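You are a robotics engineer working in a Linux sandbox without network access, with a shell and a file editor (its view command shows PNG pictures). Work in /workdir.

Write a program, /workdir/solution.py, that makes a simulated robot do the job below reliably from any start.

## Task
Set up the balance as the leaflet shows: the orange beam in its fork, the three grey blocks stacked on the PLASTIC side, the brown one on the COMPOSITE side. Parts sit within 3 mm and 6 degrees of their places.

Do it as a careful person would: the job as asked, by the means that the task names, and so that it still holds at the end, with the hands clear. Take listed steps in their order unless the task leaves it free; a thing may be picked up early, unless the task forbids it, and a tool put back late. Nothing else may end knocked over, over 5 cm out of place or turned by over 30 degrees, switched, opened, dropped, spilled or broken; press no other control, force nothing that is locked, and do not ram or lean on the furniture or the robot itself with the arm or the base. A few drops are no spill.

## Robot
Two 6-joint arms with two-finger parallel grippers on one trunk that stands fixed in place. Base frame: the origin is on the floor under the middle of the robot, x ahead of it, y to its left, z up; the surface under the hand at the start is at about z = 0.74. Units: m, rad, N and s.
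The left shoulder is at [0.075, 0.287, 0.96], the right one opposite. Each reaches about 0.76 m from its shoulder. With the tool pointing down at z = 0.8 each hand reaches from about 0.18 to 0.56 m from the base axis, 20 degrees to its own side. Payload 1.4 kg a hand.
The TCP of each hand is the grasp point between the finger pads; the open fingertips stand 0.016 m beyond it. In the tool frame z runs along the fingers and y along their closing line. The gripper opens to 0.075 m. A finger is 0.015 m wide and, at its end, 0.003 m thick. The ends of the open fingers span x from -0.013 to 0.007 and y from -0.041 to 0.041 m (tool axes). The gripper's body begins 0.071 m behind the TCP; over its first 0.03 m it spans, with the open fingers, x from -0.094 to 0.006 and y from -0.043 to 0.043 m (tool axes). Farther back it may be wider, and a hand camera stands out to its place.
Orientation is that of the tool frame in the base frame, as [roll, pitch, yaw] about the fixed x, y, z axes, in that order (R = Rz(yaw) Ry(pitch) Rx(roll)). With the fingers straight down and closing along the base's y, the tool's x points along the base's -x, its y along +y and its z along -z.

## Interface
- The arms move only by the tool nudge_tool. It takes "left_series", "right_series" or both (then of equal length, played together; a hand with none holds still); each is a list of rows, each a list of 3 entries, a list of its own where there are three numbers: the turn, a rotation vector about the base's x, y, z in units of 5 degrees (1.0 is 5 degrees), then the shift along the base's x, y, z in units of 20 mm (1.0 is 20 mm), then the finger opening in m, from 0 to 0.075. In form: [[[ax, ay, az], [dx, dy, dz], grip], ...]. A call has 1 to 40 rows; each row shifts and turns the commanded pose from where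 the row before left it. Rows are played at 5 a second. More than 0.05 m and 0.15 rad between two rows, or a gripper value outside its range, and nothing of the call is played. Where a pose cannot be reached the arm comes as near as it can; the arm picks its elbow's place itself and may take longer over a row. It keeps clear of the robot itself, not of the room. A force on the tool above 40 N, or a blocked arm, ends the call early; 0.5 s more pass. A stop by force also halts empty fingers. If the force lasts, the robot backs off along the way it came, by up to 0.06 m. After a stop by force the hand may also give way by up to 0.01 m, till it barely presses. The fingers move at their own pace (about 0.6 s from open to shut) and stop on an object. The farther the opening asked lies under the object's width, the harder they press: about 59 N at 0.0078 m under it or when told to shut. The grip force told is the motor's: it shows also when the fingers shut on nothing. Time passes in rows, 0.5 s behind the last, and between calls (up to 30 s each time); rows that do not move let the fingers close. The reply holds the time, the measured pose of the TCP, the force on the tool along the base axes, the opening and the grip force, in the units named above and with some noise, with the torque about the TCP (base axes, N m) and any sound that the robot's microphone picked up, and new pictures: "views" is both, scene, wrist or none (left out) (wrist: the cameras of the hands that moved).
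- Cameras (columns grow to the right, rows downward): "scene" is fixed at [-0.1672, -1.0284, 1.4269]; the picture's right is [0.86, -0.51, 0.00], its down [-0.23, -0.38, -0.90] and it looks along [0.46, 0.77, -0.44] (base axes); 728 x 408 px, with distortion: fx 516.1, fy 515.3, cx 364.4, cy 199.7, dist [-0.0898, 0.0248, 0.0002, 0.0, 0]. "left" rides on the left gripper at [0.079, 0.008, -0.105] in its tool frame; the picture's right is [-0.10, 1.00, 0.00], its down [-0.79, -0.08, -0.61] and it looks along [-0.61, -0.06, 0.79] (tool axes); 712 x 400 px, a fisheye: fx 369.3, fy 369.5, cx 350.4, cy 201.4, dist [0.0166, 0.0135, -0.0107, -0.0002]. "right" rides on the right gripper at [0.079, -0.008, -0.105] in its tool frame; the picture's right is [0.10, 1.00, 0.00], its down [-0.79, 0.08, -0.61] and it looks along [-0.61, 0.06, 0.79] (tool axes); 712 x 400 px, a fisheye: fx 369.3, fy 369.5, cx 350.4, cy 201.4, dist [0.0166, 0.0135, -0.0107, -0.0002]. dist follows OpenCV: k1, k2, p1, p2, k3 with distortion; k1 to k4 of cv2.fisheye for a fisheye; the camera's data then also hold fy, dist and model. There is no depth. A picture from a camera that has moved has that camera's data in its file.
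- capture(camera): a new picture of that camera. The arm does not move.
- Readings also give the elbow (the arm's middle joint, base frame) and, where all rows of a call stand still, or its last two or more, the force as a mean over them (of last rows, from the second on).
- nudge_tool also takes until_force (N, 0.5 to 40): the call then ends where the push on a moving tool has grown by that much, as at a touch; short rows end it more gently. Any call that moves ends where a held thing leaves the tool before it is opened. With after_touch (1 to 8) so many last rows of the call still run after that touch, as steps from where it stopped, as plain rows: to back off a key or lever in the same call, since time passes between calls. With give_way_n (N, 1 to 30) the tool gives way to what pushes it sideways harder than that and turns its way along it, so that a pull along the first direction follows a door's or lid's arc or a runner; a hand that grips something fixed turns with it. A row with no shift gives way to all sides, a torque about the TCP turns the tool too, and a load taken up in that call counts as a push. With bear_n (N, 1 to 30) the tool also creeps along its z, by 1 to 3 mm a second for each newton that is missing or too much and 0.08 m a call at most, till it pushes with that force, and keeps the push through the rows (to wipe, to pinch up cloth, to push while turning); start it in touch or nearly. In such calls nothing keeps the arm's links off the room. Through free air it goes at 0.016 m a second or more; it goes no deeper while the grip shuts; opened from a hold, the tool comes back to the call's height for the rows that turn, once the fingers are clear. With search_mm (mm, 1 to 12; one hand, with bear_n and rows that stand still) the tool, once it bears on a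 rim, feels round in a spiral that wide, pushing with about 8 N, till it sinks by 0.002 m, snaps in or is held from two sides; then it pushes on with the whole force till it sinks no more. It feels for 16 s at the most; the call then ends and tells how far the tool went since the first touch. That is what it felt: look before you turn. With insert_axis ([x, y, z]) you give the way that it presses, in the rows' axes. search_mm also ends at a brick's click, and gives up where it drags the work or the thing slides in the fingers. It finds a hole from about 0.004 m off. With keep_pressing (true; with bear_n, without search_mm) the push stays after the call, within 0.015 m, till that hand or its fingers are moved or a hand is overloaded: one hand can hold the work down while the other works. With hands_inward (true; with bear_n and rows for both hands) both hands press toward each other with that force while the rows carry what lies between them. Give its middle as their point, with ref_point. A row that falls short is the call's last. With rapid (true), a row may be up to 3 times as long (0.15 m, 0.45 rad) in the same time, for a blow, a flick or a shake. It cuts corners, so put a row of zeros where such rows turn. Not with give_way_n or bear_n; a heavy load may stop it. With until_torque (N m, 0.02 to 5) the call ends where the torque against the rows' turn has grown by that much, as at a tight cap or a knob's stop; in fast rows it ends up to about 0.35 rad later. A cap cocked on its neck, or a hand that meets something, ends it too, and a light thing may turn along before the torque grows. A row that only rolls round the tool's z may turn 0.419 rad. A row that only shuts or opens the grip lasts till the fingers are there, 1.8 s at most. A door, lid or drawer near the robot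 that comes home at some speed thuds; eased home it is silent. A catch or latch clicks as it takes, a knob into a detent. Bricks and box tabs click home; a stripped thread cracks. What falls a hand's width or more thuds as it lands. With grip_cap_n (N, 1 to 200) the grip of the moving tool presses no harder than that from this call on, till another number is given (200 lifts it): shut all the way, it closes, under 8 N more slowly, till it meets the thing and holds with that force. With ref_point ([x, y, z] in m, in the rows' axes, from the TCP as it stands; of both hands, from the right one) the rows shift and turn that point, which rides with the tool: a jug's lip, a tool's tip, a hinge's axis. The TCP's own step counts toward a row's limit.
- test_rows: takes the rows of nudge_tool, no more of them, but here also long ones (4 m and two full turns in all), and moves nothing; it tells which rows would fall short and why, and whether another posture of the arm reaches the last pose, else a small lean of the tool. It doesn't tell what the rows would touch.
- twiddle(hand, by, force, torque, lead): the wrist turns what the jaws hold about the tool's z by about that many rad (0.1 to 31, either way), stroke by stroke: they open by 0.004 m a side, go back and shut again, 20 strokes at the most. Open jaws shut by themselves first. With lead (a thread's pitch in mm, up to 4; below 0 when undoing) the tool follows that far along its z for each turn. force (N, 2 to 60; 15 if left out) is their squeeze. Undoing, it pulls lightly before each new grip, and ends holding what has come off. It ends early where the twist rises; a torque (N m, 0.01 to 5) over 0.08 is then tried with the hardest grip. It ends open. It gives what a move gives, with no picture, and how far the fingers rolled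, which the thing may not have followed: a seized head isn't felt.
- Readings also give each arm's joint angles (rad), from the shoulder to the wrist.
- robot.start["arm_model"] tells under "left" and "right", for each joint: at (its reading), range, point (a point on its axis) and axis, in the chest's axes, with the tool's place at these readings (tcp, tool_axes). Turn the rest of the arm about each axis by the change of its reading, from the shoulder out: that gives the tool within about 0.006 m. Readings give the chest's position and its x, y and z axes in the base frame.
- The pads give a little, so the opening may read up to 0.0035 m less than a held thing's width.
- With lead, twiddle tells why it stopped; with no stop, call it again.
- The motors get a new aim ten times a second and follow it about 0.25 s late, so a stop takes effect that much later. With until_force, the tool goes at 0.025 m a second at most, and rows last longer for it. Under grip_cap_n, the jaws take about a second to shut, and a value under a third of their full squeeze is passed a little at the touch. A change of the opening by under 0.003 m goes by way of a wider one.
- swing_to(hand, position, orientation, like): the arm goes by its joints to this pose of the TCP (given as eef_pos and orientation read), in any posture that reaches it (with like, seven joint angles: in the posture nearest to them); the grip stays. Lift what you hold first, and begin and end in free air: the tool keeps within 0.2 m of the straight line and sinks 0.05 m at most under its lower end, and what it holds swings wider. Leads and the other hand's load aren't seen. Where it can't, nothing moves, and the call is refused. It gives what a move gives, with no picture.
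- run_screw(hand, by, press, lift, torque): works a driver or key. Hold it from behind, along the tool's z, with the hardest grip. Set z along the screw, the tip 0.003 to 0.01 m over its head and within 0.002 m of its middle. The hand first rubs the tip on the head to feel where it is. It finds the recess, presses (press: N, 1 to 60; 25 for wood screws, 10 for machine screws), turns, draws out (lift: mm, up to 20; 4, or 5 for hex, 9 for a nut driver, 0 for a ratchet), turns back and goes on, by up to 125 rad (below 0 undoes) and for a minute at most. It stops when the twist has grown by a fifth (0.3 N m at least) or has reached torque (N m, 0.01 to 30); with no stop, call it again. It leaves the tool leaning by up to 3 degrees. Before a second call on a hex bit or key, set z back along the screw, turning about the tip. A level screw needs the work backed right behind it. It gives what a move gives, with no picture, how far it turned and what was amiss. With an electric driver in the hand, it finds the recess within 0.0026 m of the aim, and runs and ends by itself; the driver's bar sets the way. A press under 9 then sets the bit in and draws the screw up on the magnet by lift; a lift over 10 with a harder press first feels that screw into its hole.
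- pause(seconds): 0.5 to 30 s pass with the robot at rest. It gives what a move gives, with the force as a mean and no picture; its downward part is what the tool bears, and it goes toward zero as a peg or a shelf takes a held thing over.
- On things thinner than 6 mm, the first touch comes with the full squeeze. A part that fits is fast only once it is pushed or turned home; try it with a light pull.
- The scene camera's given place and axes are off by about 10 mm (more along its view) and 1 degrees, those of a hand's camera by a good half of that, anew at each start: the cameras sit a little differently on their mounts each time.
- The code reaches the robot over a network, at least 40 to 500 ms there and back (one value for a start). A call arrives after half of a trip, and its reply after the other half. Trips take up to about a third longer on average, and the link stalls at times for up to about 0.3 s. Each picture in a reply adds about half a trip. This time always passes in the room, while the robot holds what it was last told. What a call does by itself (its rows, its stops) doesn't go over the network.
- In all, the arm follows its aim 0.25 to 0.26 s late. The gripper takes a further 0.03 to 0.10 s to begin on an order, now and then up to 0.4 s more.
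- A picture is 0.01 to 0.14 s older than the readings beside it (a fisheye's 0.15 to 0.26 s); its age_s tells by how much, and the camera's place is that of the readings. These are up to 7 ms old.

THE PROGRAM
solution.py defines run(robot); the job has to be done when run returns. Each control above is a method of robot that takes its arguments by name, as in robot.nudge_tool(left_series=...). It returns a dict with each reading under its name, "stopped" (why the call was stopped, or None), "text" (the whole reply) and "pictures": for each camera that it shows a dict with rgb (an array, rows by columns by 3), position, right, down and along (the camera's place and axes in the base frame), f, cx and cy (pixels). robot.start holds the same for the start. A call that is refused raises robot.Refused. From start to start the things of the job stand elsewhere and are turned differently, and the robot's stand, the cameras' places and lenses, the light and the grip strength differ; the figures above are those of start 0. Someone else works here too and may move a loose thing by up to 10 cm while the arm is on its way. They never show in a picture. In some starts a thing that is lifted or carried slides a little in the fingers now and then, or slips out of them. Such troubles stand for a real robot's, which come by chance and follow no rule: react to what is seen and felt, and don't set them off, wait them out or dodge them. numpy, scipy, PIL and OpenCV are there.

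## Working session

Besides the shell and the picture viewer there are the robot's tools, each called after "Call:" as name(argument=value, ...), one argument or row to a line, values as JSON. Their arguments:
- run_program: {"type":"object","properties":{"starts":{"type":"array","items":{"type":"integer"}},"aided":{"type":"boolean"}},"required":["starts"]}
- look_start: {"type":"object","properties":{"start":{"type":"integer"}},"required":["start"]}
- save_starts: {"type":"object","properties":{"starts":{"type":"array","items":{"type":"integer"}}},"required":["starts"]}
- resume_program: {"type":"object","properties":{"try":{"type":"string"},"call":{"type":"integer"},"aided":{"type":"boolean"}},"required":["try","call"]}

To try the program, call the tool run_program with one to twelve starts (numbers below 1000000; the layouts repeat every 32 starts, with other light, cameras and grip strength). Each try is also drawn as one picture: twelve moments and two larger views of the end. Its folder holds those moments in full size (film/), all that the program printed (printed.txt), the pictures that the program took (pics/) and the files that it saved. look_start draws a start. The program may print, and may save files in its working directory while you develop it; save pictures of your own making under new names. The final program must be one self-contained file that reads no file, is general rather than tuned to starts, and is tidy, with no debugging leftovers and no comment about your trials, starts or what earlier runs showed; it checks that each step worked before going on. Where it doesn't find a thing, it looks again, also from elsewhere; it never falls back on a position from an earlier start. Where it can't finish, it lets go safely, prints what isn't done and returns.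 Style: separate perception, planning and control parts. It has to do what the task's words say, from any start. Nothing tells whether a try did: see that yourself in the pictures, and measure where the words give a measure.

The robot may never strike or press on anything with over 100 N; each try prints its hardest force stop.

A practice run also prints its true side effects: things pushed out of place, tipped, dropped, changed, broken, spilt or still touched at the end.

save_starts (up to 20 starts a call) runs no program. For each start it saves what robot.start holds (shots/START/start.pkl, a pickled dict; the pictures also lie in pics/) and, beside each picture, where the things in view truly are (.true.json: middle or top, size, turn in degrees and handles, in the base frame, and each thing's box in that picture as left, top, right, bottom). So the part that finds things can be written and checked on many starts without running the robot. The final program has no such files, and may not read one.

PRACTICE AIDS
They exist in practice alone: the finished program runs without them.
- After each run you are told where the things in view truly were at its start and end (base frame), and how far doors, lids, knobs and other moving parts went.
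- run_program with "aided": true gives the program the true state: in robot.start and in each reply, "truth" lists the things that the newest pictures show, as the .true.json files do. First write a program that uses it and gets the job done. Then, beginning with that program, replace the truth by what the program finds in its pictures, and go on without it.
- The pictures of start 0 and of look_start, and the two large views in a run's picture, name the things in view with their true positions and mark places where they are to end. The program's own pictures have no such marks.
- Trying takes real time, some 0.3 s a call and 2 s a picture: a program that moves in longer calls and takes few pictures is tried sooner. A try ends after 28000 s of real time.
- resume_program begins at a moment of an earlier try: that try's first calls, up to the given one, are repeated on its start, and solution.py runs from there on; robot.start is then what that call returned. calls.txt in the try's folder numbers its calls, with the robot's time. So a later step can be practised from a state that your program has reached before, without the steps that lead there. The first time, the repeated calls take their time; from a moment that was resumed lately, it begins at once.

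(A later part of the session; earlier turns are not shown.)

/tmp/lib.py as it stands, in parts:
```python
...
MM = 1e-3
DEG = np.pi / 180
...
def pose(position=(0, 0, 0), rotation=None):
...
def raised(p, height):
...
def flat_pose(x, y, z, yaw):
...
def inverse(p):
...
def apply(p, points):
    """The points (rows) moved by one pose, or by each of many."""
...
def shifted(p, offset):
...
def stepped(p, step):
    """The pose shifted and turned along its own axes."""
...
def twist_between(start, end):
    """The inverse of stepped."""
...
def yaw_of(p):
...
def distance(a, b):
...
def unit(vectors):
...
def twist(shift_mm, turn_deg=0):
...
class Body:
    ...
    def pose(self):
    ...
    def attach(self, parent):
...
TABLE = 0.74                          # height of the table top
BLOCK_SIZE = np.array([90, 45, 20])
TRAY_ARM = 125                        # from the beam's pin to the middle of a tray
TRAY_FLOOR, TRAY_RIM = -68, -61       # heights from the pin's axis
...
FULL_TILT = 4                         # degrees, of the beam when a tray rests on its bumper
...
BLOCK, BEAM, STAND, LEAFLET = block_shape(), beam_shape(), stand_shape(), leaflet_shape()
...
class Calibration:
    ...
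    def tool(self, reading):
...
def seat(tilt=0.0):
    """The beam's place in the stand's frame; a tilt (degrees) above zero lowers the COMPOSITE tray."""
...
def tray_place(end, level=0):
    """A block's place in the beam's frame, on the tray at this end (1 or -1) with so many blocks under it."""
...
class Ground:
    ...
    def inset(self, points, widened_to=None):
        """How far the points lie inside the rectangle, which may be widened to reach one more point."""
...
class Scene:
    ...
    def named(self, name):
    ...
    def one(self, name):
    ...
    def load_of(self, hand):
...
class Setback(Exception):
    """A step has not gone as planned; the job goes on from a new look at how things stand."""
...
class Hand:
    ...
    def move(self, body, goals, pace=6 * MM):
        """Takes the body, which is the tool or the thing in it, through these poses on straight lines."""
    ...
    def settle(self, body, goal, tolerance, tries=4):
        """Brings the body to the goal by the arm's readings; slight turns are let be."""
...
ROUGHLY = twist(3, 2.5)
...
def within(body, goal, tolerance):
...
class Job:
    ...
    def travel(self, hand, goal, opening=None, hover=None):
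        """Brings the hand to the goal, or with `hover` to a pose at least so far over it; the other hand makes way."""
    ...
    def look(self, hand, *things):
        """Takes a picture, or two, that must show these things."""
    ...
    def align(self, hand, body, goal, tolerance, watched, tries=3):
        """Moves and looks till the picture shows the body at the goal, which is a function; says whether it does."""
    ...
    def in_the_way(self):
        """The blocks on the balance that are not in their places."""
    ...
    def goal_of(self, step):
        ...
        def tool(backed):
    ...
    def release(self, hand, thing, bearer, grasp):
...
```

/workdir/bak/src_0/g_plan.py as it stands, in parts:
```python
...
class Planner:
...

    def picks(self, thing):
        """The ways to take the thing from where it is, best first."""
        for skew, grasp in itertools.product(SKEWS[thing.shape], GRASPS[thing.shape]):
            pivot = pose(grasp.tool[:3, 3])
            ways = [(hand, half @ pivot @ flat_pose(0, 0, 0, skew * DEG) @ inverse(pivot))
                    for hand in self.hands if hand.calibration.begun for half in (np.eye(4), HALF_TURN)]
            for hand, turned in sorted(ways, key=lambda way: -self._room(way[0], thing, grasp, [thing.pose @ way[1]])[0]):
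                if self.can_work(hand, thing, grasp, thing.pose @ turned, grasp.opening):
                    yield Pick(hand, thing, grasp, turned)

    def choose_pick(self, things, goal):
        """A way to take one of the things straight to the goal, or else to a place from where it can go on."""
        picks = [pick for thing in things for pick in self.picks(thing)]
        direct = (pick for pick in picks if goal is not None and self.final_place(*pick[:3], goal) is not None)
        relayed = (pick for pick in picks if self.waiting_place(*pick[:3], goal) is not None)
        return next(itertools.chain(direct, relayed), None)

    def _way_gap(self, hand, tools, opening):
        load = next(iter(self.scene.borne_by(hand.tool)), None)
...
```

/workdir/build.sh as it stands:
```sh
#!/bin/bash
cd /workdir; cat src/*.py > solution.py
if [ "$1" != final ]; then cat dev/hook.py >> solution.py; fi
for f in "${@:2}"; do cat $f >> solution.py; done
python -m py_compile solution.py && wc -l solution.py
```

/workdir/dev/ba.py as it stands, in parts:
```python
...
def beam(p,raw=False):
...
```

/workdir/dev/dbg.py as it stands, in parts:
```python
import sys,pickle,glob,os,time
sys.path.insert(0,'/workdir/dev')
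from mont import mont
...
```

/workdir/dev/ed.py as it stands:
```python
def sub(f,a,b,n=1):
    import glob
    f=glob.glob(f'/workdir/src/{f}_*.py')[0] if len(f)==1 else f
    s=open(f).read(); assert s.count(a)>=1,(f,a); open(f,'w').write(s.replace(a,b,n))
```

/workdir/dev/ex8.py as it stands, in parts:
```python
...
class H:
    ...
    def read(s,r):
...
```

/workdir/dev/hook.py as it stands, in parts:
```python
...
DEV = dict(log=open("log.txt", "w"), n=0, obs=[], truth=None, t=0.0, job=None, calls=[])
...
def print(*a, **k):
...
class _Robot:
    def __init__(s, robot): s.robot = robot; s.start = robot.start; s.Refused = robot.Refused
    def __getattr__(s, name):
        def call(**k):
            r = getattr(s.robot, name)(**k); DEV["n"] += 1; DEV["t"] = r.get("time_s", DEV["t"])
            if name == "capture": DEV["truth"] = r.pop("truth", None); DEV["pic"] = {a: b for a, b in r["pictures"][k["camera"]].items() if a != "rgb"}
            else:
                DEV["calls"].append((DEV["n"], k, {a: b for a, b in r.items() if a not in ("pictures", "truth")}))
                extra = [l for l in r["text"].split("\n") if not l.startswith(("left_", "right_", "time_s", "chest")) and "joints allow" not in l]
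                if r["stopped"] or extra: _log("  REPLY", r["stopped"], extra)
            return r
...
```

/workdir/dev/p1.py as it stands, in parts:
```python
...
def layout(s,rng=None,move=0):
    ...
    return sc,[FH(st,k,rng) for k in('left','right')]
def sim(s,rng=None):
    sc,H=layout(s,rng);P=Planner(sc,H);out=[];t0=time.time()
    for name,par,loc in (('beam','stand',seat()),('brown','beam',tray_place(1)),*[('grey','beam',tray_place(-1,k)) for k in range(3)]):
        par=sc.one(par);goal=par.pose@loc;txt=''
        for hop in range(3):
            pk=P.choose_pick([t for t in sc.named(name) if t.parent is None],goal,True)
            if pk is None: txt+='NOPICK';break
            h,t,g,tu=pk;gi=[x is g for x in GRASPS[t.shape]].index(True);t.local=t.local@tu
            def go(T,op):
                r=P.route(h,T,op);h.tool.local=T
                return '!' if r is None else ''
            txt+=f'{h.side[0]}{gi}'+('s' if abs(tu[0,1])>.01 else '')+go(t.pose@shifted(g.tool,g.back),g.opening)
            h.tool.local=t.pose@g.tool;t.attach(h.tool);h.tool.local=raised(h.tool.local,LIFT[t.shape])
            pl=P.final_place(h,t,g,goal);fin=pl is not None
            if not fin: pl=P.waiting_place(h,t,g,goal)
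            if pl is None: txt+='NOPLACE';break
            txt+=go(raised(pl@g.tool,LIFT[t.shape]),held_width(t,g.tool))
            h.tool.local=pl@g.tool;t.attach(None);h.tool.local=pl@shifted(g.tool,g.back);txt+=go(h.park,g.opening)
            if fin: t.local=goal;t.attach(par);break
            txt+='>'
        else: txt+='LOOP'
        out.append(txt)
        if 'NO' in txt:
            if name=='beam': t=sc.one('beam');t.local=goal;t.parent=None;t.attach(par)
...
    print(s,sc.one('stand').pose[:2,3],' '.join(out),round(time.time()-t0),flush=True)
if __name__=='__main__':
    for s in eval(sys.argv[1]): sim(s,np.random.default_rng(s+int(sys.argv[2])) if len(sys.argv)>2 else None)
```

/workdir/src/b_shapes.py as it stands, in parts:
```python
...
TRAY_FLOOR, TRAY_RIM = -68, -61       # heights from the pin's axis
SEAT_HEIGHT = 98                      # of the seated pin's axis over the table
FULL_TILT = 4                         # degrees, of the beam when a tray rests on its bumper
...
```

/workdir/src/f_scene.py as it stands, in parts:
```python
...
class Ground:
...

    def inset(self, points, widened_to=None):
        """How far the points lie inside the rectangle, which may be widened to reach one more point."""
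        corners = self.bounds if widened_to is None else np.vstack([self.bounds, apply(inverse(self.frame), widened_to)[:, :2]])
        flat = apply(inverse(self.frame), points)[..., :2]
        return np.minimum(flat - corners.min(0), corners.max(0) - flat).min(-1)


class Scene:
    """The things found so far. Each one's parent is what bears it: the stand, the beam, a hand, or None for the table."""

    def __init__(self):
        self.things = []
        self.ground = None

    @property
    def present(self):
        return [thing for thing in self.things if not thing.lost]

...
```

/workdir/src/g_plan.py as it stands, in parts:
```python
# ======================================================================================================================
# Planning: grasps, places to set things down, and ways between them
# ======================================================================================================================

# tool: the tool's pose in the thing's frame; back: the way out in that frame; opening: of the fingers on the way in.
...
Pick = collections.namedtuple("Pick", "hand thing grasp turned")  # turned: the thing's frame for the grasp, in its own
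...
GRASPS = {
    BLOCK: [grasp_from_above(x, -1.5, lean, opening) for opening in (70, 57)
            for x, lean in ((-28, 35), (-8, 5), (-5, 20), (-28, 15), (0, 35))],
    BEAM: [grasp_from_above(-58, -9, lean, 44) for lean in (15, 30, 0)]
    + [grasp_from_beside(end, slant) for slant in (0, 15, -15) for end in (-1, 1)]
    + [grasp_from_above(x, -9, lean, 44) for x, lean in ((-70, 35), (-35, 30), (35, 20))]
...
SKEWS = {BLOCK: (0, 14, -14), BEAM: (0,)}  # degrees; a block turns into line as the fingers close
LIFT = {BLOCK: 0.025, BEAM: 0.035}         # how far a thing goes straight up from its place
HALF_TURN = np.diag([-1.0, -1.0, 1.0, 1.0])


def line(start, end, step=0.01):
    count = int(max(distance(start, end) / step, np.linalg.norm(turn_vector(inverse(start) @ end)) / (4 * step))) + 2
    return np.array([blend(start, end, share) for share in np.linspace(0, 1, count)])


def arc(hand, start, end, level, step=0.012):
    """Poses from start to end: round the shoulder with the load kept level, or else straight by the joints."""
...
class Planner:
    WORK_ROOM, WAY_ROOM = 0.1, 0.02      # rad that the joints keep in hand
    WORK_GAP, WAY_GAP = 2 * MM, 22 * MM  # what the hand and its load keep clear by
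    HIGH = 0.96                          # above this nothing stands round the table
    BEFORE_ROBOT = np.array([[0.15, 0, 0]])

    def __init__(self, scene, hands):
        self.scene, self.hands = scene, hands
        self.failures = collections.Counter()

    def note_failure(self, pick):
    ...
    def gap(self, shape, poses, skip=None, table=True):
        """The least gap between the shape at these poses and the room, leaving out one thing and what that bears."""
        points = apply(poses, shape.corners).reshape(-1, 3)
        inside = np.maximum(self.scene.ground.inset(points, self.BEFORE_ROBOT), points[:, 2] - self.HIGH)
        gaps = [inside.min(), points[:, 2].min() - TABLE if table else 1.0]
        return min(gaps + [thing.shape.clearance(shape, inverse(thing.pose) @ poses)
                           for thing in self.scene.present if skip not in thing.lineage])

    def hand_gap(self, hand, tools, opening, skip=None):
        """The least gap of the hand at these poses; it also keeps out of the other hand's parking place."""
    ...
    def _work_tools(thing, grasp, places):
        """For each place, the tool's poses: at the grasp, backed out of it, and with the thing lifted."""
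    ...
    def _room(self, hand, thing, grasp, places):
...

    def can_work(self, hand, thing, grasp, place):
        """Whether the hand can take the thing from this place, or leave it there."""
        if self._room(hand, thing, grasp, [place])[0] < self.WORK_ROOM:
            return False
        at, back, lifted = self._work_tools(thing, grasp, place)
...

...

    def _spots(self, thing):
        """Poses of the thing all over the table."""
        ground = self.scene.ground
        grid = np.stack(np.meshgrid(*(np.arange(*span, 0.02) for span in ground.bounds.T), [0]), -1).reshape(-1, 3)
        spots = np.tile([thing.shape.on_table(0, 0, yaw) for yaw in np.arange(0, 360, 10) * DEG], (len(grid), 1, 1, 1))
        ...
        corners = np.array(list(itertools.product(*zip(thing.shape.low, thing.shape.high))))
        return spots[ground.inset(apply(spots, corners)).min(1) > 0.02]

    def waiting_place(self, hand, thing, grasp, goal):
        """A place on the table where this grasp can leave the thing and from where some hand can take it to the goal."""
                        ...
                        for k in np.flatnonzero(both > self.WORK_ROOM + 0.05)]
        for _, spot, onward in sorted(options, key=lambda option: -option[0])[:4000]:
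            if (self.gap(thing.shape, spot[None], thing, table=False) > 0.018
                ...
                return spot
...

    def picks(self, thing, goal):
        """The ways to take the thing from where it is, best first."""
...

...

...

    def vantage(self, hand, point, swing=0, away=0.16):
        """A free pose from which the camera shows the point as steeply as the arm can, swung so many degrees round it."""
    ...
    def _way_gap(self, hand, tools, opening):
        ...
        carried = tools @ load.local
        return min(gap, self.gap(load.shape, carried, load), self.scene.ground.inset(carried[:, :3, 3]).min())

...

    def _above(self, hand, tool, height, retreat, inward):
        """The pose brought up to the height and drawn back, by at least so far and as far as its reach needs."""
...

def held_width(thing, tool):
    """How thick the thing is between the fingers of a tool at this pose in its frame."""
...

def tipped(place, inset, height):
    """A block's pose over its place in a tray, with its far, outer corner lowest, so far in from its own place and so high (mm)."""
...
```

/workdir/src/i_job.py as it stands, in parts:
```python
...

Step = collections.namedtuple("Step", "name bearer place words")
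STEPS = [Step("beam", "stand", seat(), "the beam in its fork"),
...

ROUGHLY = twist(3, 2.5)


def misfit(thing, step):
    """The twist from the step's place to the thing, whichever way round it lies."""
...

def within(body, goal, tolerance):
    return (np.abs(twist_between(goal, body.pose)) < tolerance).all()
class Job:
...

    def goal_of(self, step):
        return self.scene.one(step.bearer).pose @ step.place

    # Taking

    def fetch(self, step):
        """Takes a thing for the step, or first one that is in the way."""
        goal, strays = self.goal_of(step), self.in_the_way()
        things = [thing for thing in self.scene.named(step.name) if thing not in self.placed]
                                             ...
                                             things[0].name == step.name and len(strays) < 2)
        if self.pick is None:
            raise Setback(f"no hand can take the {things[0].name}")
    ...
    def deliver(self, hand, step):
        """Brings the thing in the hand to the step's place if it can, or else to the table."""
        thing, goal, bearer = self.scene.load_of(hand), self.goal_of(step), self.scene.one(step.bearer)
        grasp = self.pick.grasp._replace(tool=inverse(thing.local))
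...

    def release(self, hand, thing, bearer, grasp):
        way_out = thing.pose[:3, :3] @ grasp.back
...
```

```bash
cd /workdir && cp -r src bak/src_5 && cat > /tmp/e4.py <<'E'
import sys; sys.path.insert(0,'/workdir/dev')
from ed import sub
def cut(f,a,b,new=''):
    import glob
    f=glob.glob(f'/workdir/src/{f}_*.py')[0];s=open(f).read();i=s.index(a);j=s.index(b,i) if b else len(s);old=s[i:j];open(f,'w').write(s[:i]+new+s[j:]);return old
open('/workdir/dev/ed.py','a').write('''
def cut(f,a,b,new=''):
    import glob
    f=glob.glob(f'/workdir/src/{f}_*.py')[0];s=open(f).read();i=s.index(a);j=s.index(b,i) if b else len(s);old=s[i:j];open(f,'w').write(s[:i]+new+s[j:]);return old
''')
cut('i','Step = collections','def within(','ROUGHLY = twist(3, 2.5)\n\n\n')
cut('g','def tipped(',None)
sub('g','''# Planning: grasps, places to set things down, and ways between them
# ======================================================================================================================
''','''# Planning: the steps of the job, and when each is done
# ======================================================================================================================

Step = collections.namedtuple("Step", "name bearer place words")
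STEPS = [Step("beam", "stand", seat(), "the beam in its fork"),
         Step("brown", "beam", tray_place(1), "the brown block on the COMPOSITE tray")]
STEPS += [Step("grey", "beam", tray_place(-1, level), f"grey block {level + 1} on the PLASTIC tray") for level in range(3)]
HALF_TURN = np.diag([-1.0, -1.0, 1.0, 1.0])


def goes_in_tray(step):
    return step.bearer == "beam" and step.place[2, 3] < (TRAY_FLOOR + BLOCK_SIZE[2]) * MM


def misfit(thing, step):
    """The twist from the step's place to the thing, whichever way round it lies."""
    return min((twist_between(step.place, thing.local @ half) for half in (np.eye(4), HALF_TURN)), key=lambda t: abs(t[5]))


def sits(thing, step):
    """Whether the thing is as near to the step's place as the job asks."""
    error = misfit(thing, step)
    return np.linalg.norm(error[:3]) < 2.9 * MM and np.linalg.norm(error[3:]) < 5.5 * DEG


def is_neat(thing, step):
    """Whether it is so with some room to spare, also as seen from the stand; after the last step the beam is level."""
    error = misfit(thing, step)
    if thing.shape is BEAM:
        return abs(error[1]) + TRAY_ARM * MM * abs(error[5]) < 1.8 * MM
    tilt = 0 if step is STEPS[-1] else twist_between(seat(), thing.parent.local)[4] / DEG
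    return max(np.linalg.norm(error[:3]), distance(thing.parent.local @ thing.local, seat(tilt) @ step.place)) < 2.4 * MM


def swung(beam, tilt=None, centring=0.0):
    """The seated beam's pose with another tilt (degrees), and drawn by a share toward the middle of its fork."""
    error = twist_between(seat(), beam.local)
    error[[0, 1, 5]] *= 1 - centring
    error[4] = error[4] if tilt is None else tilt * DEG
    return beam.parent.pose @ stepped(seat(), error)


def tipped(place, inset, height):
    """A block's pose over its place in a tray, with its far, outer corner lowest, so far in and so high (mm)."""
    outward = np.sign(place[0, 1] * place[0, 3])
    corner = pose(BLOCK_SIZE * (0.5, 0.5 * outward, -0.5) * MM)
    return stepped(place @ corner, twist((-inset, -inset * outward, height), (-FULL_TILT * outward, 4.5, 0))) @ inverse(corner)


# ======================================================================================================================
# Planning: grasps, places to set things down, and ways between them
# ======================================================================================================================
''')
sub('g','''HALF_TURN = np.diag([-1.0, -1.0, 1.0, 1.0])


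def line''','''

def line''')
sub('g','((-28, 35), (-8, 5),','((-28, 35), (-28, 41), (-8, 5),')
cut('g','    WORK_ROOM, WAY_ROOM =','    def __init__(self, scene, hands)','''    EASY_ROOM, WORK_ROOM, WAY_ROOM = 0.25, 0.1, 0.02  # rad that the joints keep in hand
    WORK_GAP, WAY_GAP = 2 * MM, 22 * MM               # what the hand and its load keep clear by
    HIGH = 0.96                                       # above this only the walls stand round the table
    BEFORE_ROBOT = np.array([[0.15, 0, 0], [0.2, 0.47, 0]])  # free room, where the hands are parked

''')
sub('g','''        inside = np.maximum(self.scene.ground.inset(points, self.BEFORE_ROBOT), points[:, 2] - self.HIGH)
        gaps = [inside.min(), points''','''        left, near, right, far = self.scene.ground.insets(points, self.BEFORE_ROBOT).T
        inside = np.minimum(np.minimum(left, far), np.maximum(np.minimum(near, right), points[:, 2] - self.HIGH))
        gaps = [inside.min(), points''')
cut('f','    def inset(self','\n\nclass Scene','''    def insets(self, points, widened_to=None):
        """How far the points lie inside the left, near, right and far side; these may be moved out to take in more points."""
        corners = self.bounds if widened_to is None else np.vstack([self.bounds, apply(inverse(self.frame), widened_to)[:, :2]])
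        flat = apply(inverse(self.frame), points)[..., :2]
        return np.concatenate([flat - corners.min(0), corners.max(0) - flat], -1)
''')
sub('g','ground.inset(apply(spots, corners)).min(1) > 0.02','ground.insets(apply(spots, corners)).min((1, 2)) > 0.02')
sub('g','self.scene.ground.inset(carried[:, :3, 3]).min()','self.scene.ground.insets(carried[:, :3, 3]).min()')
cut('g','    def can_work(','    def _spots(','''    def _is_clear(self, hand, thing, grasp, place):
        at, back, lifted = self._work_tools(thing, grasp, place)
        return self.hand_gap(hand, np.vstack([line(at, back), line(at, lifted)]), grasp.opening, thing) > self.WORK_GAP

    def can_work(self, hand, thing, grasp, place):
        """Whether the hand can take the thing from this place, or leave it there."""
        return self._room(hand, thing, grasp, [place])[0] > self.WORK_ROOM and self._is_clear(hand, thing, grasp, place)

    def _final_room(self, hand, thing, grasp, step):
        """The room that the joints have at the step's place, and that place in its bearer's frame, the better way round."""
        bearer = self.scene.one(step.bearer)

        def room(place):
            ways_in = [bearer.pose @ tipped(place, 2, 11), swung(bearer, FULL_TILT) @ tipped(place, 0, 0)] if goes_in_tray(step) else []
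            return min([self._room(hand, thing, grasp, [bearer.pose @ place])[0]]
                       + [hand.calibration.room([way_in @ grasp.tool])[0] for way_in in ways_in])

        return max(((room(place), place) for place in (step.place, step.place @ HALF_TURN)), key=lambda option: option[0])

    def final_place(self, hand, thing, grasp, step, least_room=WORK_ROOM):
        """The step's place in its bearer's frame, if the hand can leave the thing there with this grasp; else None."""
        room, place = self._final_room(hand, thing, grasp, step)
        above = raised(self.scene.one(step.bearer).pose @ place, 3 * MM)
        return place if room > least_room and self._is_clear(hand, thing, grasp, above) else None

    def _ease(self, hand, thing, grasp, step):
        """Ranks the ways to do the step: those that have failed twice come last, those that stretch the arm before them."""
        return -(self.failures[hand, thing, id(grasp)] // 2), min(self._final_room(hand, thing, grasp, step)[0], self.EASY_ROOM)

''')
cut('g','    def waiting_place(','        for _, spot, onward','''    def waiting_place(self, hand, thing, grasp, step):
        """A place on the table where this grasp can leave the thing, and from where some hand can then do the step."""
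        spots = self._spots(thing)
        rooms = self._room(hand, thing, grasp, spots)
        spots, rooms = spots[rooms > self.WORK_ROOM], rooms[rooms > self.WORK_ROOM]
        finals = [(other, thing, last) for other in self.hands for last in GRASPS[thing.shape]
                  if step and self.final_place(other, thing, last, step) is not None]
        finals.sort(key=lambda final: self._ease(*final, step), reverse=True)
        detours = np.linalg.norm(spots[:, :2, 3] - thing.pose[:2, 3], axis=1)
        options = [] if finals else [(min(room, 0.3) - detour, spot, None) for room, detour, spot in zip(rooms, detours, spots)]
        for (rank, final), turned in itertools.product(enumerate(finals[:4] if len(spots) else []), (np.eye(4), HALF_TURN)):
            both = np.minimum(rooms, self._room(*final, spots @ turned))
            options += [(min(both[k], 0.3) - 0.5 * detours[k] - 0.03 * rank, spots[k], (*final, spots[k] @ turned))
                        for k in np.flatnonzero(both > self.WORK_ROOM + 0.05)]
''')
cut('g','    def picks(','    def vantage(','''    def picks(self, thing):
        """The ways to take the thing from where it is, best first."""
        for skew, grasp in itertools.product(SKEWS[thing.shape], GRASPS[thing.shape]):
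            pivot = pose(grasp.tool[:3, 3])
            picks = [Pick(hand, thing, grasp, half @ pivot @ flat_pose(0, 0, 0, skew * DEG) @ inverse(pivot))
                     for hand in self.hands if hand.calibration.begun for half in (np.eye(4), HALF_TURN)]
            picks.sort(key=lambda pick: -self._room(*pick[:3], [thing.pose @ pick.turned])[0])
            yield from (pick for pick in picks if self.can_work(*pick[:3], thing.pose @ pick.turned))

    def choose_pick(self, things, step):
        """A way to take one of the things straight to the step's place, or else to the table; with no step, to the table."""
        picks = [pick for thing in things for pick in self.picks(thing)]
        options = [((-(self.failures[pick.hand, pick.thing, id(pick.grasp)] // 2), 0), self.waiting_place, pick) for pick in picks]
        options += [(self._ease(*pick[:3], step), self.final_place, pick) for pick in picks if step]
        options.sort(key=lambda option: option[0], reverse=True)
        return next((pick for _, place_for, pick in options if place_for(*pick[:3], step) is not None), None)

''')
cut('g','    def _above(','def held_width(','''    def _gate(self, hand, end, opening, height, retreat, inward):
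        """The straight way from an end of a route to a free pose, at least so high and so far drawn back; else None."""
        way = hand.arm.points[0] - end[:3, 3] if inward else end[:3, 0] * abs(end[2, 2]) - end[:3, 2]
        lifted = raised(end, max(0.0, height - end[2, 3]))
        gates = [shifted(lifted, unit(way * (1, 1, 0)) * (retreat + more)) for more in (0, 0.03, 0.06, 0.1, 0.15)]
        least = min(self.WAY_GAP, self._way_gap(hand, end[None], opening) - 1 * MM)
        return next((line(end, gate) for gate, room in zip(gates, hand.calibration.room(gates))
                     if room > 0.06 and self._way_gap(hand, gate[None], opening) > self.WAY_GAP
                     and self._way_gap(hand, line(end, gate), opening) > least), None)

    def route(self, hand, goal, opening, hover=0.0):
        """Three stretches of poses (out, across, in) on a low, free way to the goal, at least `hover` over it; else None."""
        ends = np.array([hand.tool.pose, goal])
        gate = functools.cache(lambda k, *where: self._gate(hand, ends[k], opening, *where))
        room = min(self.WAY_ROOM, hand.calibration.room(ends).min() - 0.01)
        ways = itertools.product((0, 0.015, 0.03, 0.05, 0.08, 0.12, 0.17, 0.22), (0, 0.04, 0.1, 0.18), *[(False, True)] * 2)
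        for rise, retreat, inward, by_joints in sorted(ways, key=lambda way: way[0] + 0.7 * way[1] + 0.08 * way[3]):
            height = ends[:, 2, 3].min() + rise
            first = gate(0, max(height, ends[0, 2, 3]), retreat, inward)
            last = gate(1, max(height, ends[1, 2, 3] + hover), retreat, inward)
            if first is not None and last is not None:
                across = arc(hand, first[-1], last[-1], not by_joints)
                if (hand.calibration.room(np.vstack([first, across, last])).min() > room
                        and self._way_gap(hand, across, opening) > self.WAY_GAP):
                    return first, across, last[::-1]
        return None


''')
s=open('/workdir/src/g_plan.py').read().rstrip('\n')+'\n';open('/workdir/src/g_plan.py','w').write(s)
# job
cut('i','    def goal_of(','    # Taking')
cut('i','        goal, strays =','        if self.pick is None','''        things, strays = [thing for thing in self.scene.named(step.name) if thing not in self.placed], self.in_the_way()
        if strays:
            things = [max(strays, key=lambda thing: (thing.name == "grey", thing.pose[2, 3]))]
        things.sort(key=lambda thing: distance(thing.pose, self.scene.one(step.bearer).pose @ step.place))
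        self.pick = self.planner.choose_pick(things, step if things[0].name == step.name and len(strays) < 2 else None)
''')
cut('i','        thing, goal, bearer =','    def release(','''        thing = self.scene.load_of(hand)
        grasp, place = self.pick.grasp._replace(tool=inverse(thing.local)), None
        if thing.name != step.name or self.in_the_way():
            step = None
        elif self.mishaps < 3:
            place = self.planner.final_place(hand, thing, grasp, step, Planner.WAY_ROOM)
        bearer = self.scene.one(step.bearer) if place is not None else None
        if bearer is None:
            place = self.planner.waiting_place(hand, thing, grasp, step)
            self.planner.note_failure(self.pick)
        if place is None:
            raise Setback(f"there is no place for the {thing.name}")

        def bring(height, tolerance, tries):
            return self.align(hand, thing, lambda: (bearer.pose if bearer else np.eye(4)) @ raised(place, height * MM),
                              tolerance, [thing, bearer] if bearer else [thing], tries)

        self.travel(hand, raised((bearer.pose @ place if bearer else place) @ grasp.tool, LIFT[thing.shape]), hover=0.015)
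        self.look(hand, thing)
        bring(LIFT[thing.shape] / MM, ROUGHLY, 3)
        if bearer is None:
            there = bring(2, twist((5, 5, 2), (1.5, 1.5, 3)), 4)
        elif thing.shape is BEAM:
            there = (bring(27, twist((2.5, 1.6, 3), 1.5), 4) and bring(9, twist((1.6, 1.4, 2.5), 1.2), 4)
                     and bring(1.5, twist((1.2, 0.9, 1.5), (1, 1.5, 0.5)), 6))
        elif goes_in_tray(step):
            there = self.put_in_tray(hand, thing, bearer, place)
        else:
            there = self.put_on_stack(hand, thing, bearer, place, step is STEPS[-1])
        if not there:
            raise Setback(f"the {thing.name} would not go to its place")
        if bearer:
            self.tries[step.words] += 1
        self.release(hand, thing, bearer, grasp)

    def put_in_tray(self, hand, block, beam, place):
        """Dips the block's far, outer corner into the tray, slides it home and levels it. The tray goes down with it."""
        over_rim = tipped(place, 2.3, TRAY_RIM - TRAY_FLOOR + 4)
        if not self.align(hand, block, lambda: beam.pose @ over_rim, twist((1.3, 1.3, 2), (1.2, 1.2, 0.8)), [block, beam], 5):
            return False
        dipped, home = beam.pose @ tipped(place, 2.3, 1.5), tipped(place, 0.2, 0.8)
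        hand.move(block, [dipped], 3 * MM)
        hand.settle(block, dipped, twist((2, 2, 1.5), 2), 1)
        hand.move(block, [beam.pose @ home, swung(beam, FULL_TILT) @ home], 3 * MM)
        self.look(hand, block, beam)
        if not within(block, swung(beam, FULL_TILT) @ home, twist((1.2, 1.2, 1.6), 1.5)):
            self.align(hand, block, lambda: swung(beam, FULL_TILT) @ home, twist((1.2, 1.2, 1.6), 1.5), [block, beam], 2)
        goal = middle = swung(beam, FULL_TILT, centring=1) @ raised(place, 0.5 * MM)
        for _ in range(6):
            hand.move(block, [goal], 3 * MM)
            self.look(hand, block, beam)
            if not within(block, beam.pose @ place, twist((2.5, 2.5, 3.2), 2.3)):
                return False
            askew = yaw_of(beam.local)
            if abs(askew) < 0.4 * DEG and within(block, middle, twist((1.3, 1.3, 2.5), 2)):
                break
            against_wall = beam.local[1, 3] - np.sign(askew * place[0, 3]) * TRAY_PLAY * MM  # to push the beam straight
            goal = middle if abs(askew) < 0.4 * DEG else shifted(middle, against_wall * beam.parent.pose[:3, 1])
        return True

    def put_on_stack(self, hand, block, beam, place, last):
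        """Brings the block just over the one under it. The last one then goes down with the stack till the beam is level."""
        stages = [(7, None, twist((1.5, 1.5, 2), 1.5)), (1.5, None, twist((1.1, 1.1, 1.5), 1.2))]
        if last:
            stages.append((0, 0, twist((1.3, 1.3, 1.0), 1.2)))
        return all(self.align(hand, block, lambda: swung(beam, tilt, centring=0.5) @ raised(place, height * MM), tolerance,
                              [block, beam], 5) for height, tilt, tolerance in stages)

''')
sub('b','''SEAT_HEIGHT = 98 ''','''TRAY_PLAY = 1.2                       # of a block to either side, between a tray's walls
SEAT_HEIGHT = 98 ''')
sub('/workdir/dev/hook.py','''            r = getattr(s.robot, name)(**k); DEV["n"] += 1''','''            if DEV["n"] > 520: raise RuntimeError("too many calls")
            r = getattr(s.robot, name)(**k); DEV["n"] += 1''')
sub('/workdir/dev/hook.py','and "joints allow" not in l','and "joints allow" not in l and "stops so far" not in l')
p=open('/workdir/dev/p1.py').read()
i=p.index('def sim(');j=p.index("if __name__")
p=p[:i]+'''def sim(s,rng=None):
    sc,H=layout(s,rng);P=Planner(sc,H);out=[];t0=time.time();hs=[]
    for st in STEPS:
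        name=st.name;par=sc.one(st.bearer);txt=''
        for hop in range(3):
            pk=P.choose_pick([t for t in sc.named(name) if t.parent is None],st)
            if pk is None: txt+='NOPICK';break
            h,t,g,tu=pk;gi=[x is g for x in GRASPS[t.shape]].index(True);t.local=t.local@tu
            def go(T,op,hov=0):
                r=P.route(h,T,op,hov);h.tool.local=T
                if r is not None and t.parent is h.tool: hs.append(round(((r[1]@t.local)[:,2,3].mean()+t.shape.low[2]-TABLE)*1e3))
                return '!' if r is None else ''
            txt+=f'{h.side[0]}{gi}'+('s' if abs(tu[0,1])>.01 else '')+go(t.pose@shifted(g.tool,g.back),g.opening,0.05)
            h.tool.local=t.pose@g.tool;t.attach(h.tool);h.tool.local=raised(h.tool.local,LIFT[t.shape])
            pl=P.final_place(h,t,g,st,0.02);fin=pl is not None
            pl=par.pose@pl if fin else P.waiting_place(h,t,g,st)
            if pl is None: txt+='NOPLACE';break
            if fin: txt+='(%.2f)'%P._final_room(h,t,g,st)[0] if P._final_room(h,t,g,st)[0]<.25 else ''
            txt+=go(raised(pl@g.tool,LIFT[t.shape]),held_width(t,g.tool),0.015)
            h.tool.local=pl@g.tool;t.attach(par if fin else None);h.tool.local=pl@shifted(g.tool,g.back);txt+=go(h.park,g.opening)
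            if fin: t.local=st.place;break
            txt+='>'
        else: txt+='LOOP'
        out.append(txt)
        if 'NO' in txt:
            if name=='beam': t=sc.one('beam');t.parent=par;t.local=seat()
        if name=='brown': sc.one('beam').local=seat(4)
    print(s,' '.join(out),hs,round(time.time()-t0),flush=True)
'''+p[j:]
open('/workdir/dev/p1.py','w').write(p)
E
python /tmp/e4.py && ./build.sh && cd dev && export OMP_NUM_THREADS=1; (python p1.py "range(0,16)" 100 > /tmp/p1a.txt 2>&1 &  python p1.py "range(16,32)" 100 > /tmp/p1b.txt 2>&1; wait); cat /tmp/p1a.txt /tmp/p1b.txt
```

```text
1757 solution.py
0 l0 NOPICK l0 l1 l0 [155, 59, 145, 97] 17
1 l4 r0 l0 r0>l0 r0>l0 [155, 63, 59, 40, 62, 32, 72] 25
2 l4 r0 l0 l0 r0>l0 [155, 47, 59, 62, 32, 72] 20
3 l1 r0s r0 r0s l2>r0 [155, 195, 145, 145, 32, 145] 22
4 l9 r0 r1 r0 l0 [155, 63, 145, 195, 97] 21
5 l9 r0 l0 r0 l0 [155, 75, 145, 195, 145] 16
6 l4 r0 l0 l0 r0>l0 [155, 62, 52, 87, 33, 72] 15
7 l0 r2>l0 r0>l0 r0>l0 l2>l0 [155, 40, 145, 55, 145, 32, 145, 32, 145] 48
8 l0 r0 l0s l0!! r2>l0 [155, 62, 145, 32, 145] 22
9 l10 r0 l0 l0 r0>l0 [155, 55, 195, 77, 33, 145] 18
10 l12 r0 l0 r0>l0 r0>l0 [155, 55, 52, 32, 145, 32, 145] 20
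11 l9(0.17) r0 l0 l0 r2>l0 [205, 62, 77, 87, 33, 145] 17
12 l13 r0 l0 l0 r0>l0 [155, 62, 145, 77, 32, 145] 17
13 l0!! r2>l0!! l0!! l0!! r2>l0!! [155, 75, 145, 145, 145, 33, 145] 51
14 l1 r0 l0 r1 r1s! [155, 55, 59, 145] 15
15 l1 r2>l0 l0 l0 r0>l0 [155, 33, 55, 67, 87, 33, 145] 25
16 l12 r0 l0 l0 l0 [155, 48, 145, 195, 112] 18
17 l12 r0 l0 r0>l0 r0>l0 [155, 55, 59, 32, 77, 32, 87] 23
18 l0>l4 r0 l0 l0 r0>l0 [42, 155, 55, 59, 62, 32, 72] 20
19 l4 r0 l0 l0s r2>l0 [155, 55, 77, 77, 32, 87] 16
20 l3 r0 l1 r0>l1 r0>l1 [155, 63, 59, 33, 62, 33, 72] 27
21 l0>l12 r0 l0 l0 r0>l0 [42, 155, 55, 59, 77, 33, 72] 17
22 l1 r0 l0 l0 r1(0.10) [155, 47, 67, 87, 145] 12
23 l6 r1(0.16) l0 l0 r0>l0 [155, 55, 59, 87, 33, 72] 15
24 l12 r0 l0 l0 r0>l0 [155, 63, 59, 77, 33, 72] 22
25 l4 r0 l0 r0>l0 r2>l0 [155, 55, 77, 33, 62, 32, 72] 21
26 l12 r0 l0 r0>l0 r0>l0 [155, 62, 77, 33, 69, 32, 79] 20
27 l1 r0 l1s l0 r0>l0 [155, 62, 145, 69, 33, 145] 20
28 l9(0.15) r0 l0 l0 r0>l0 [155, 47, 145, 77, 33, 72] 17
29 l0 r0 l0 l0 r0>l0 [155, 55, 145, 145, 195, 145] 21
30 l12 r0 l0 r0>l0 r0>l0 [155, 63, 67, 32, 69, 33, 72] 23
31 l12 r0 l0 r1 r1 [155, 62, 59, 145, 145] 14
```

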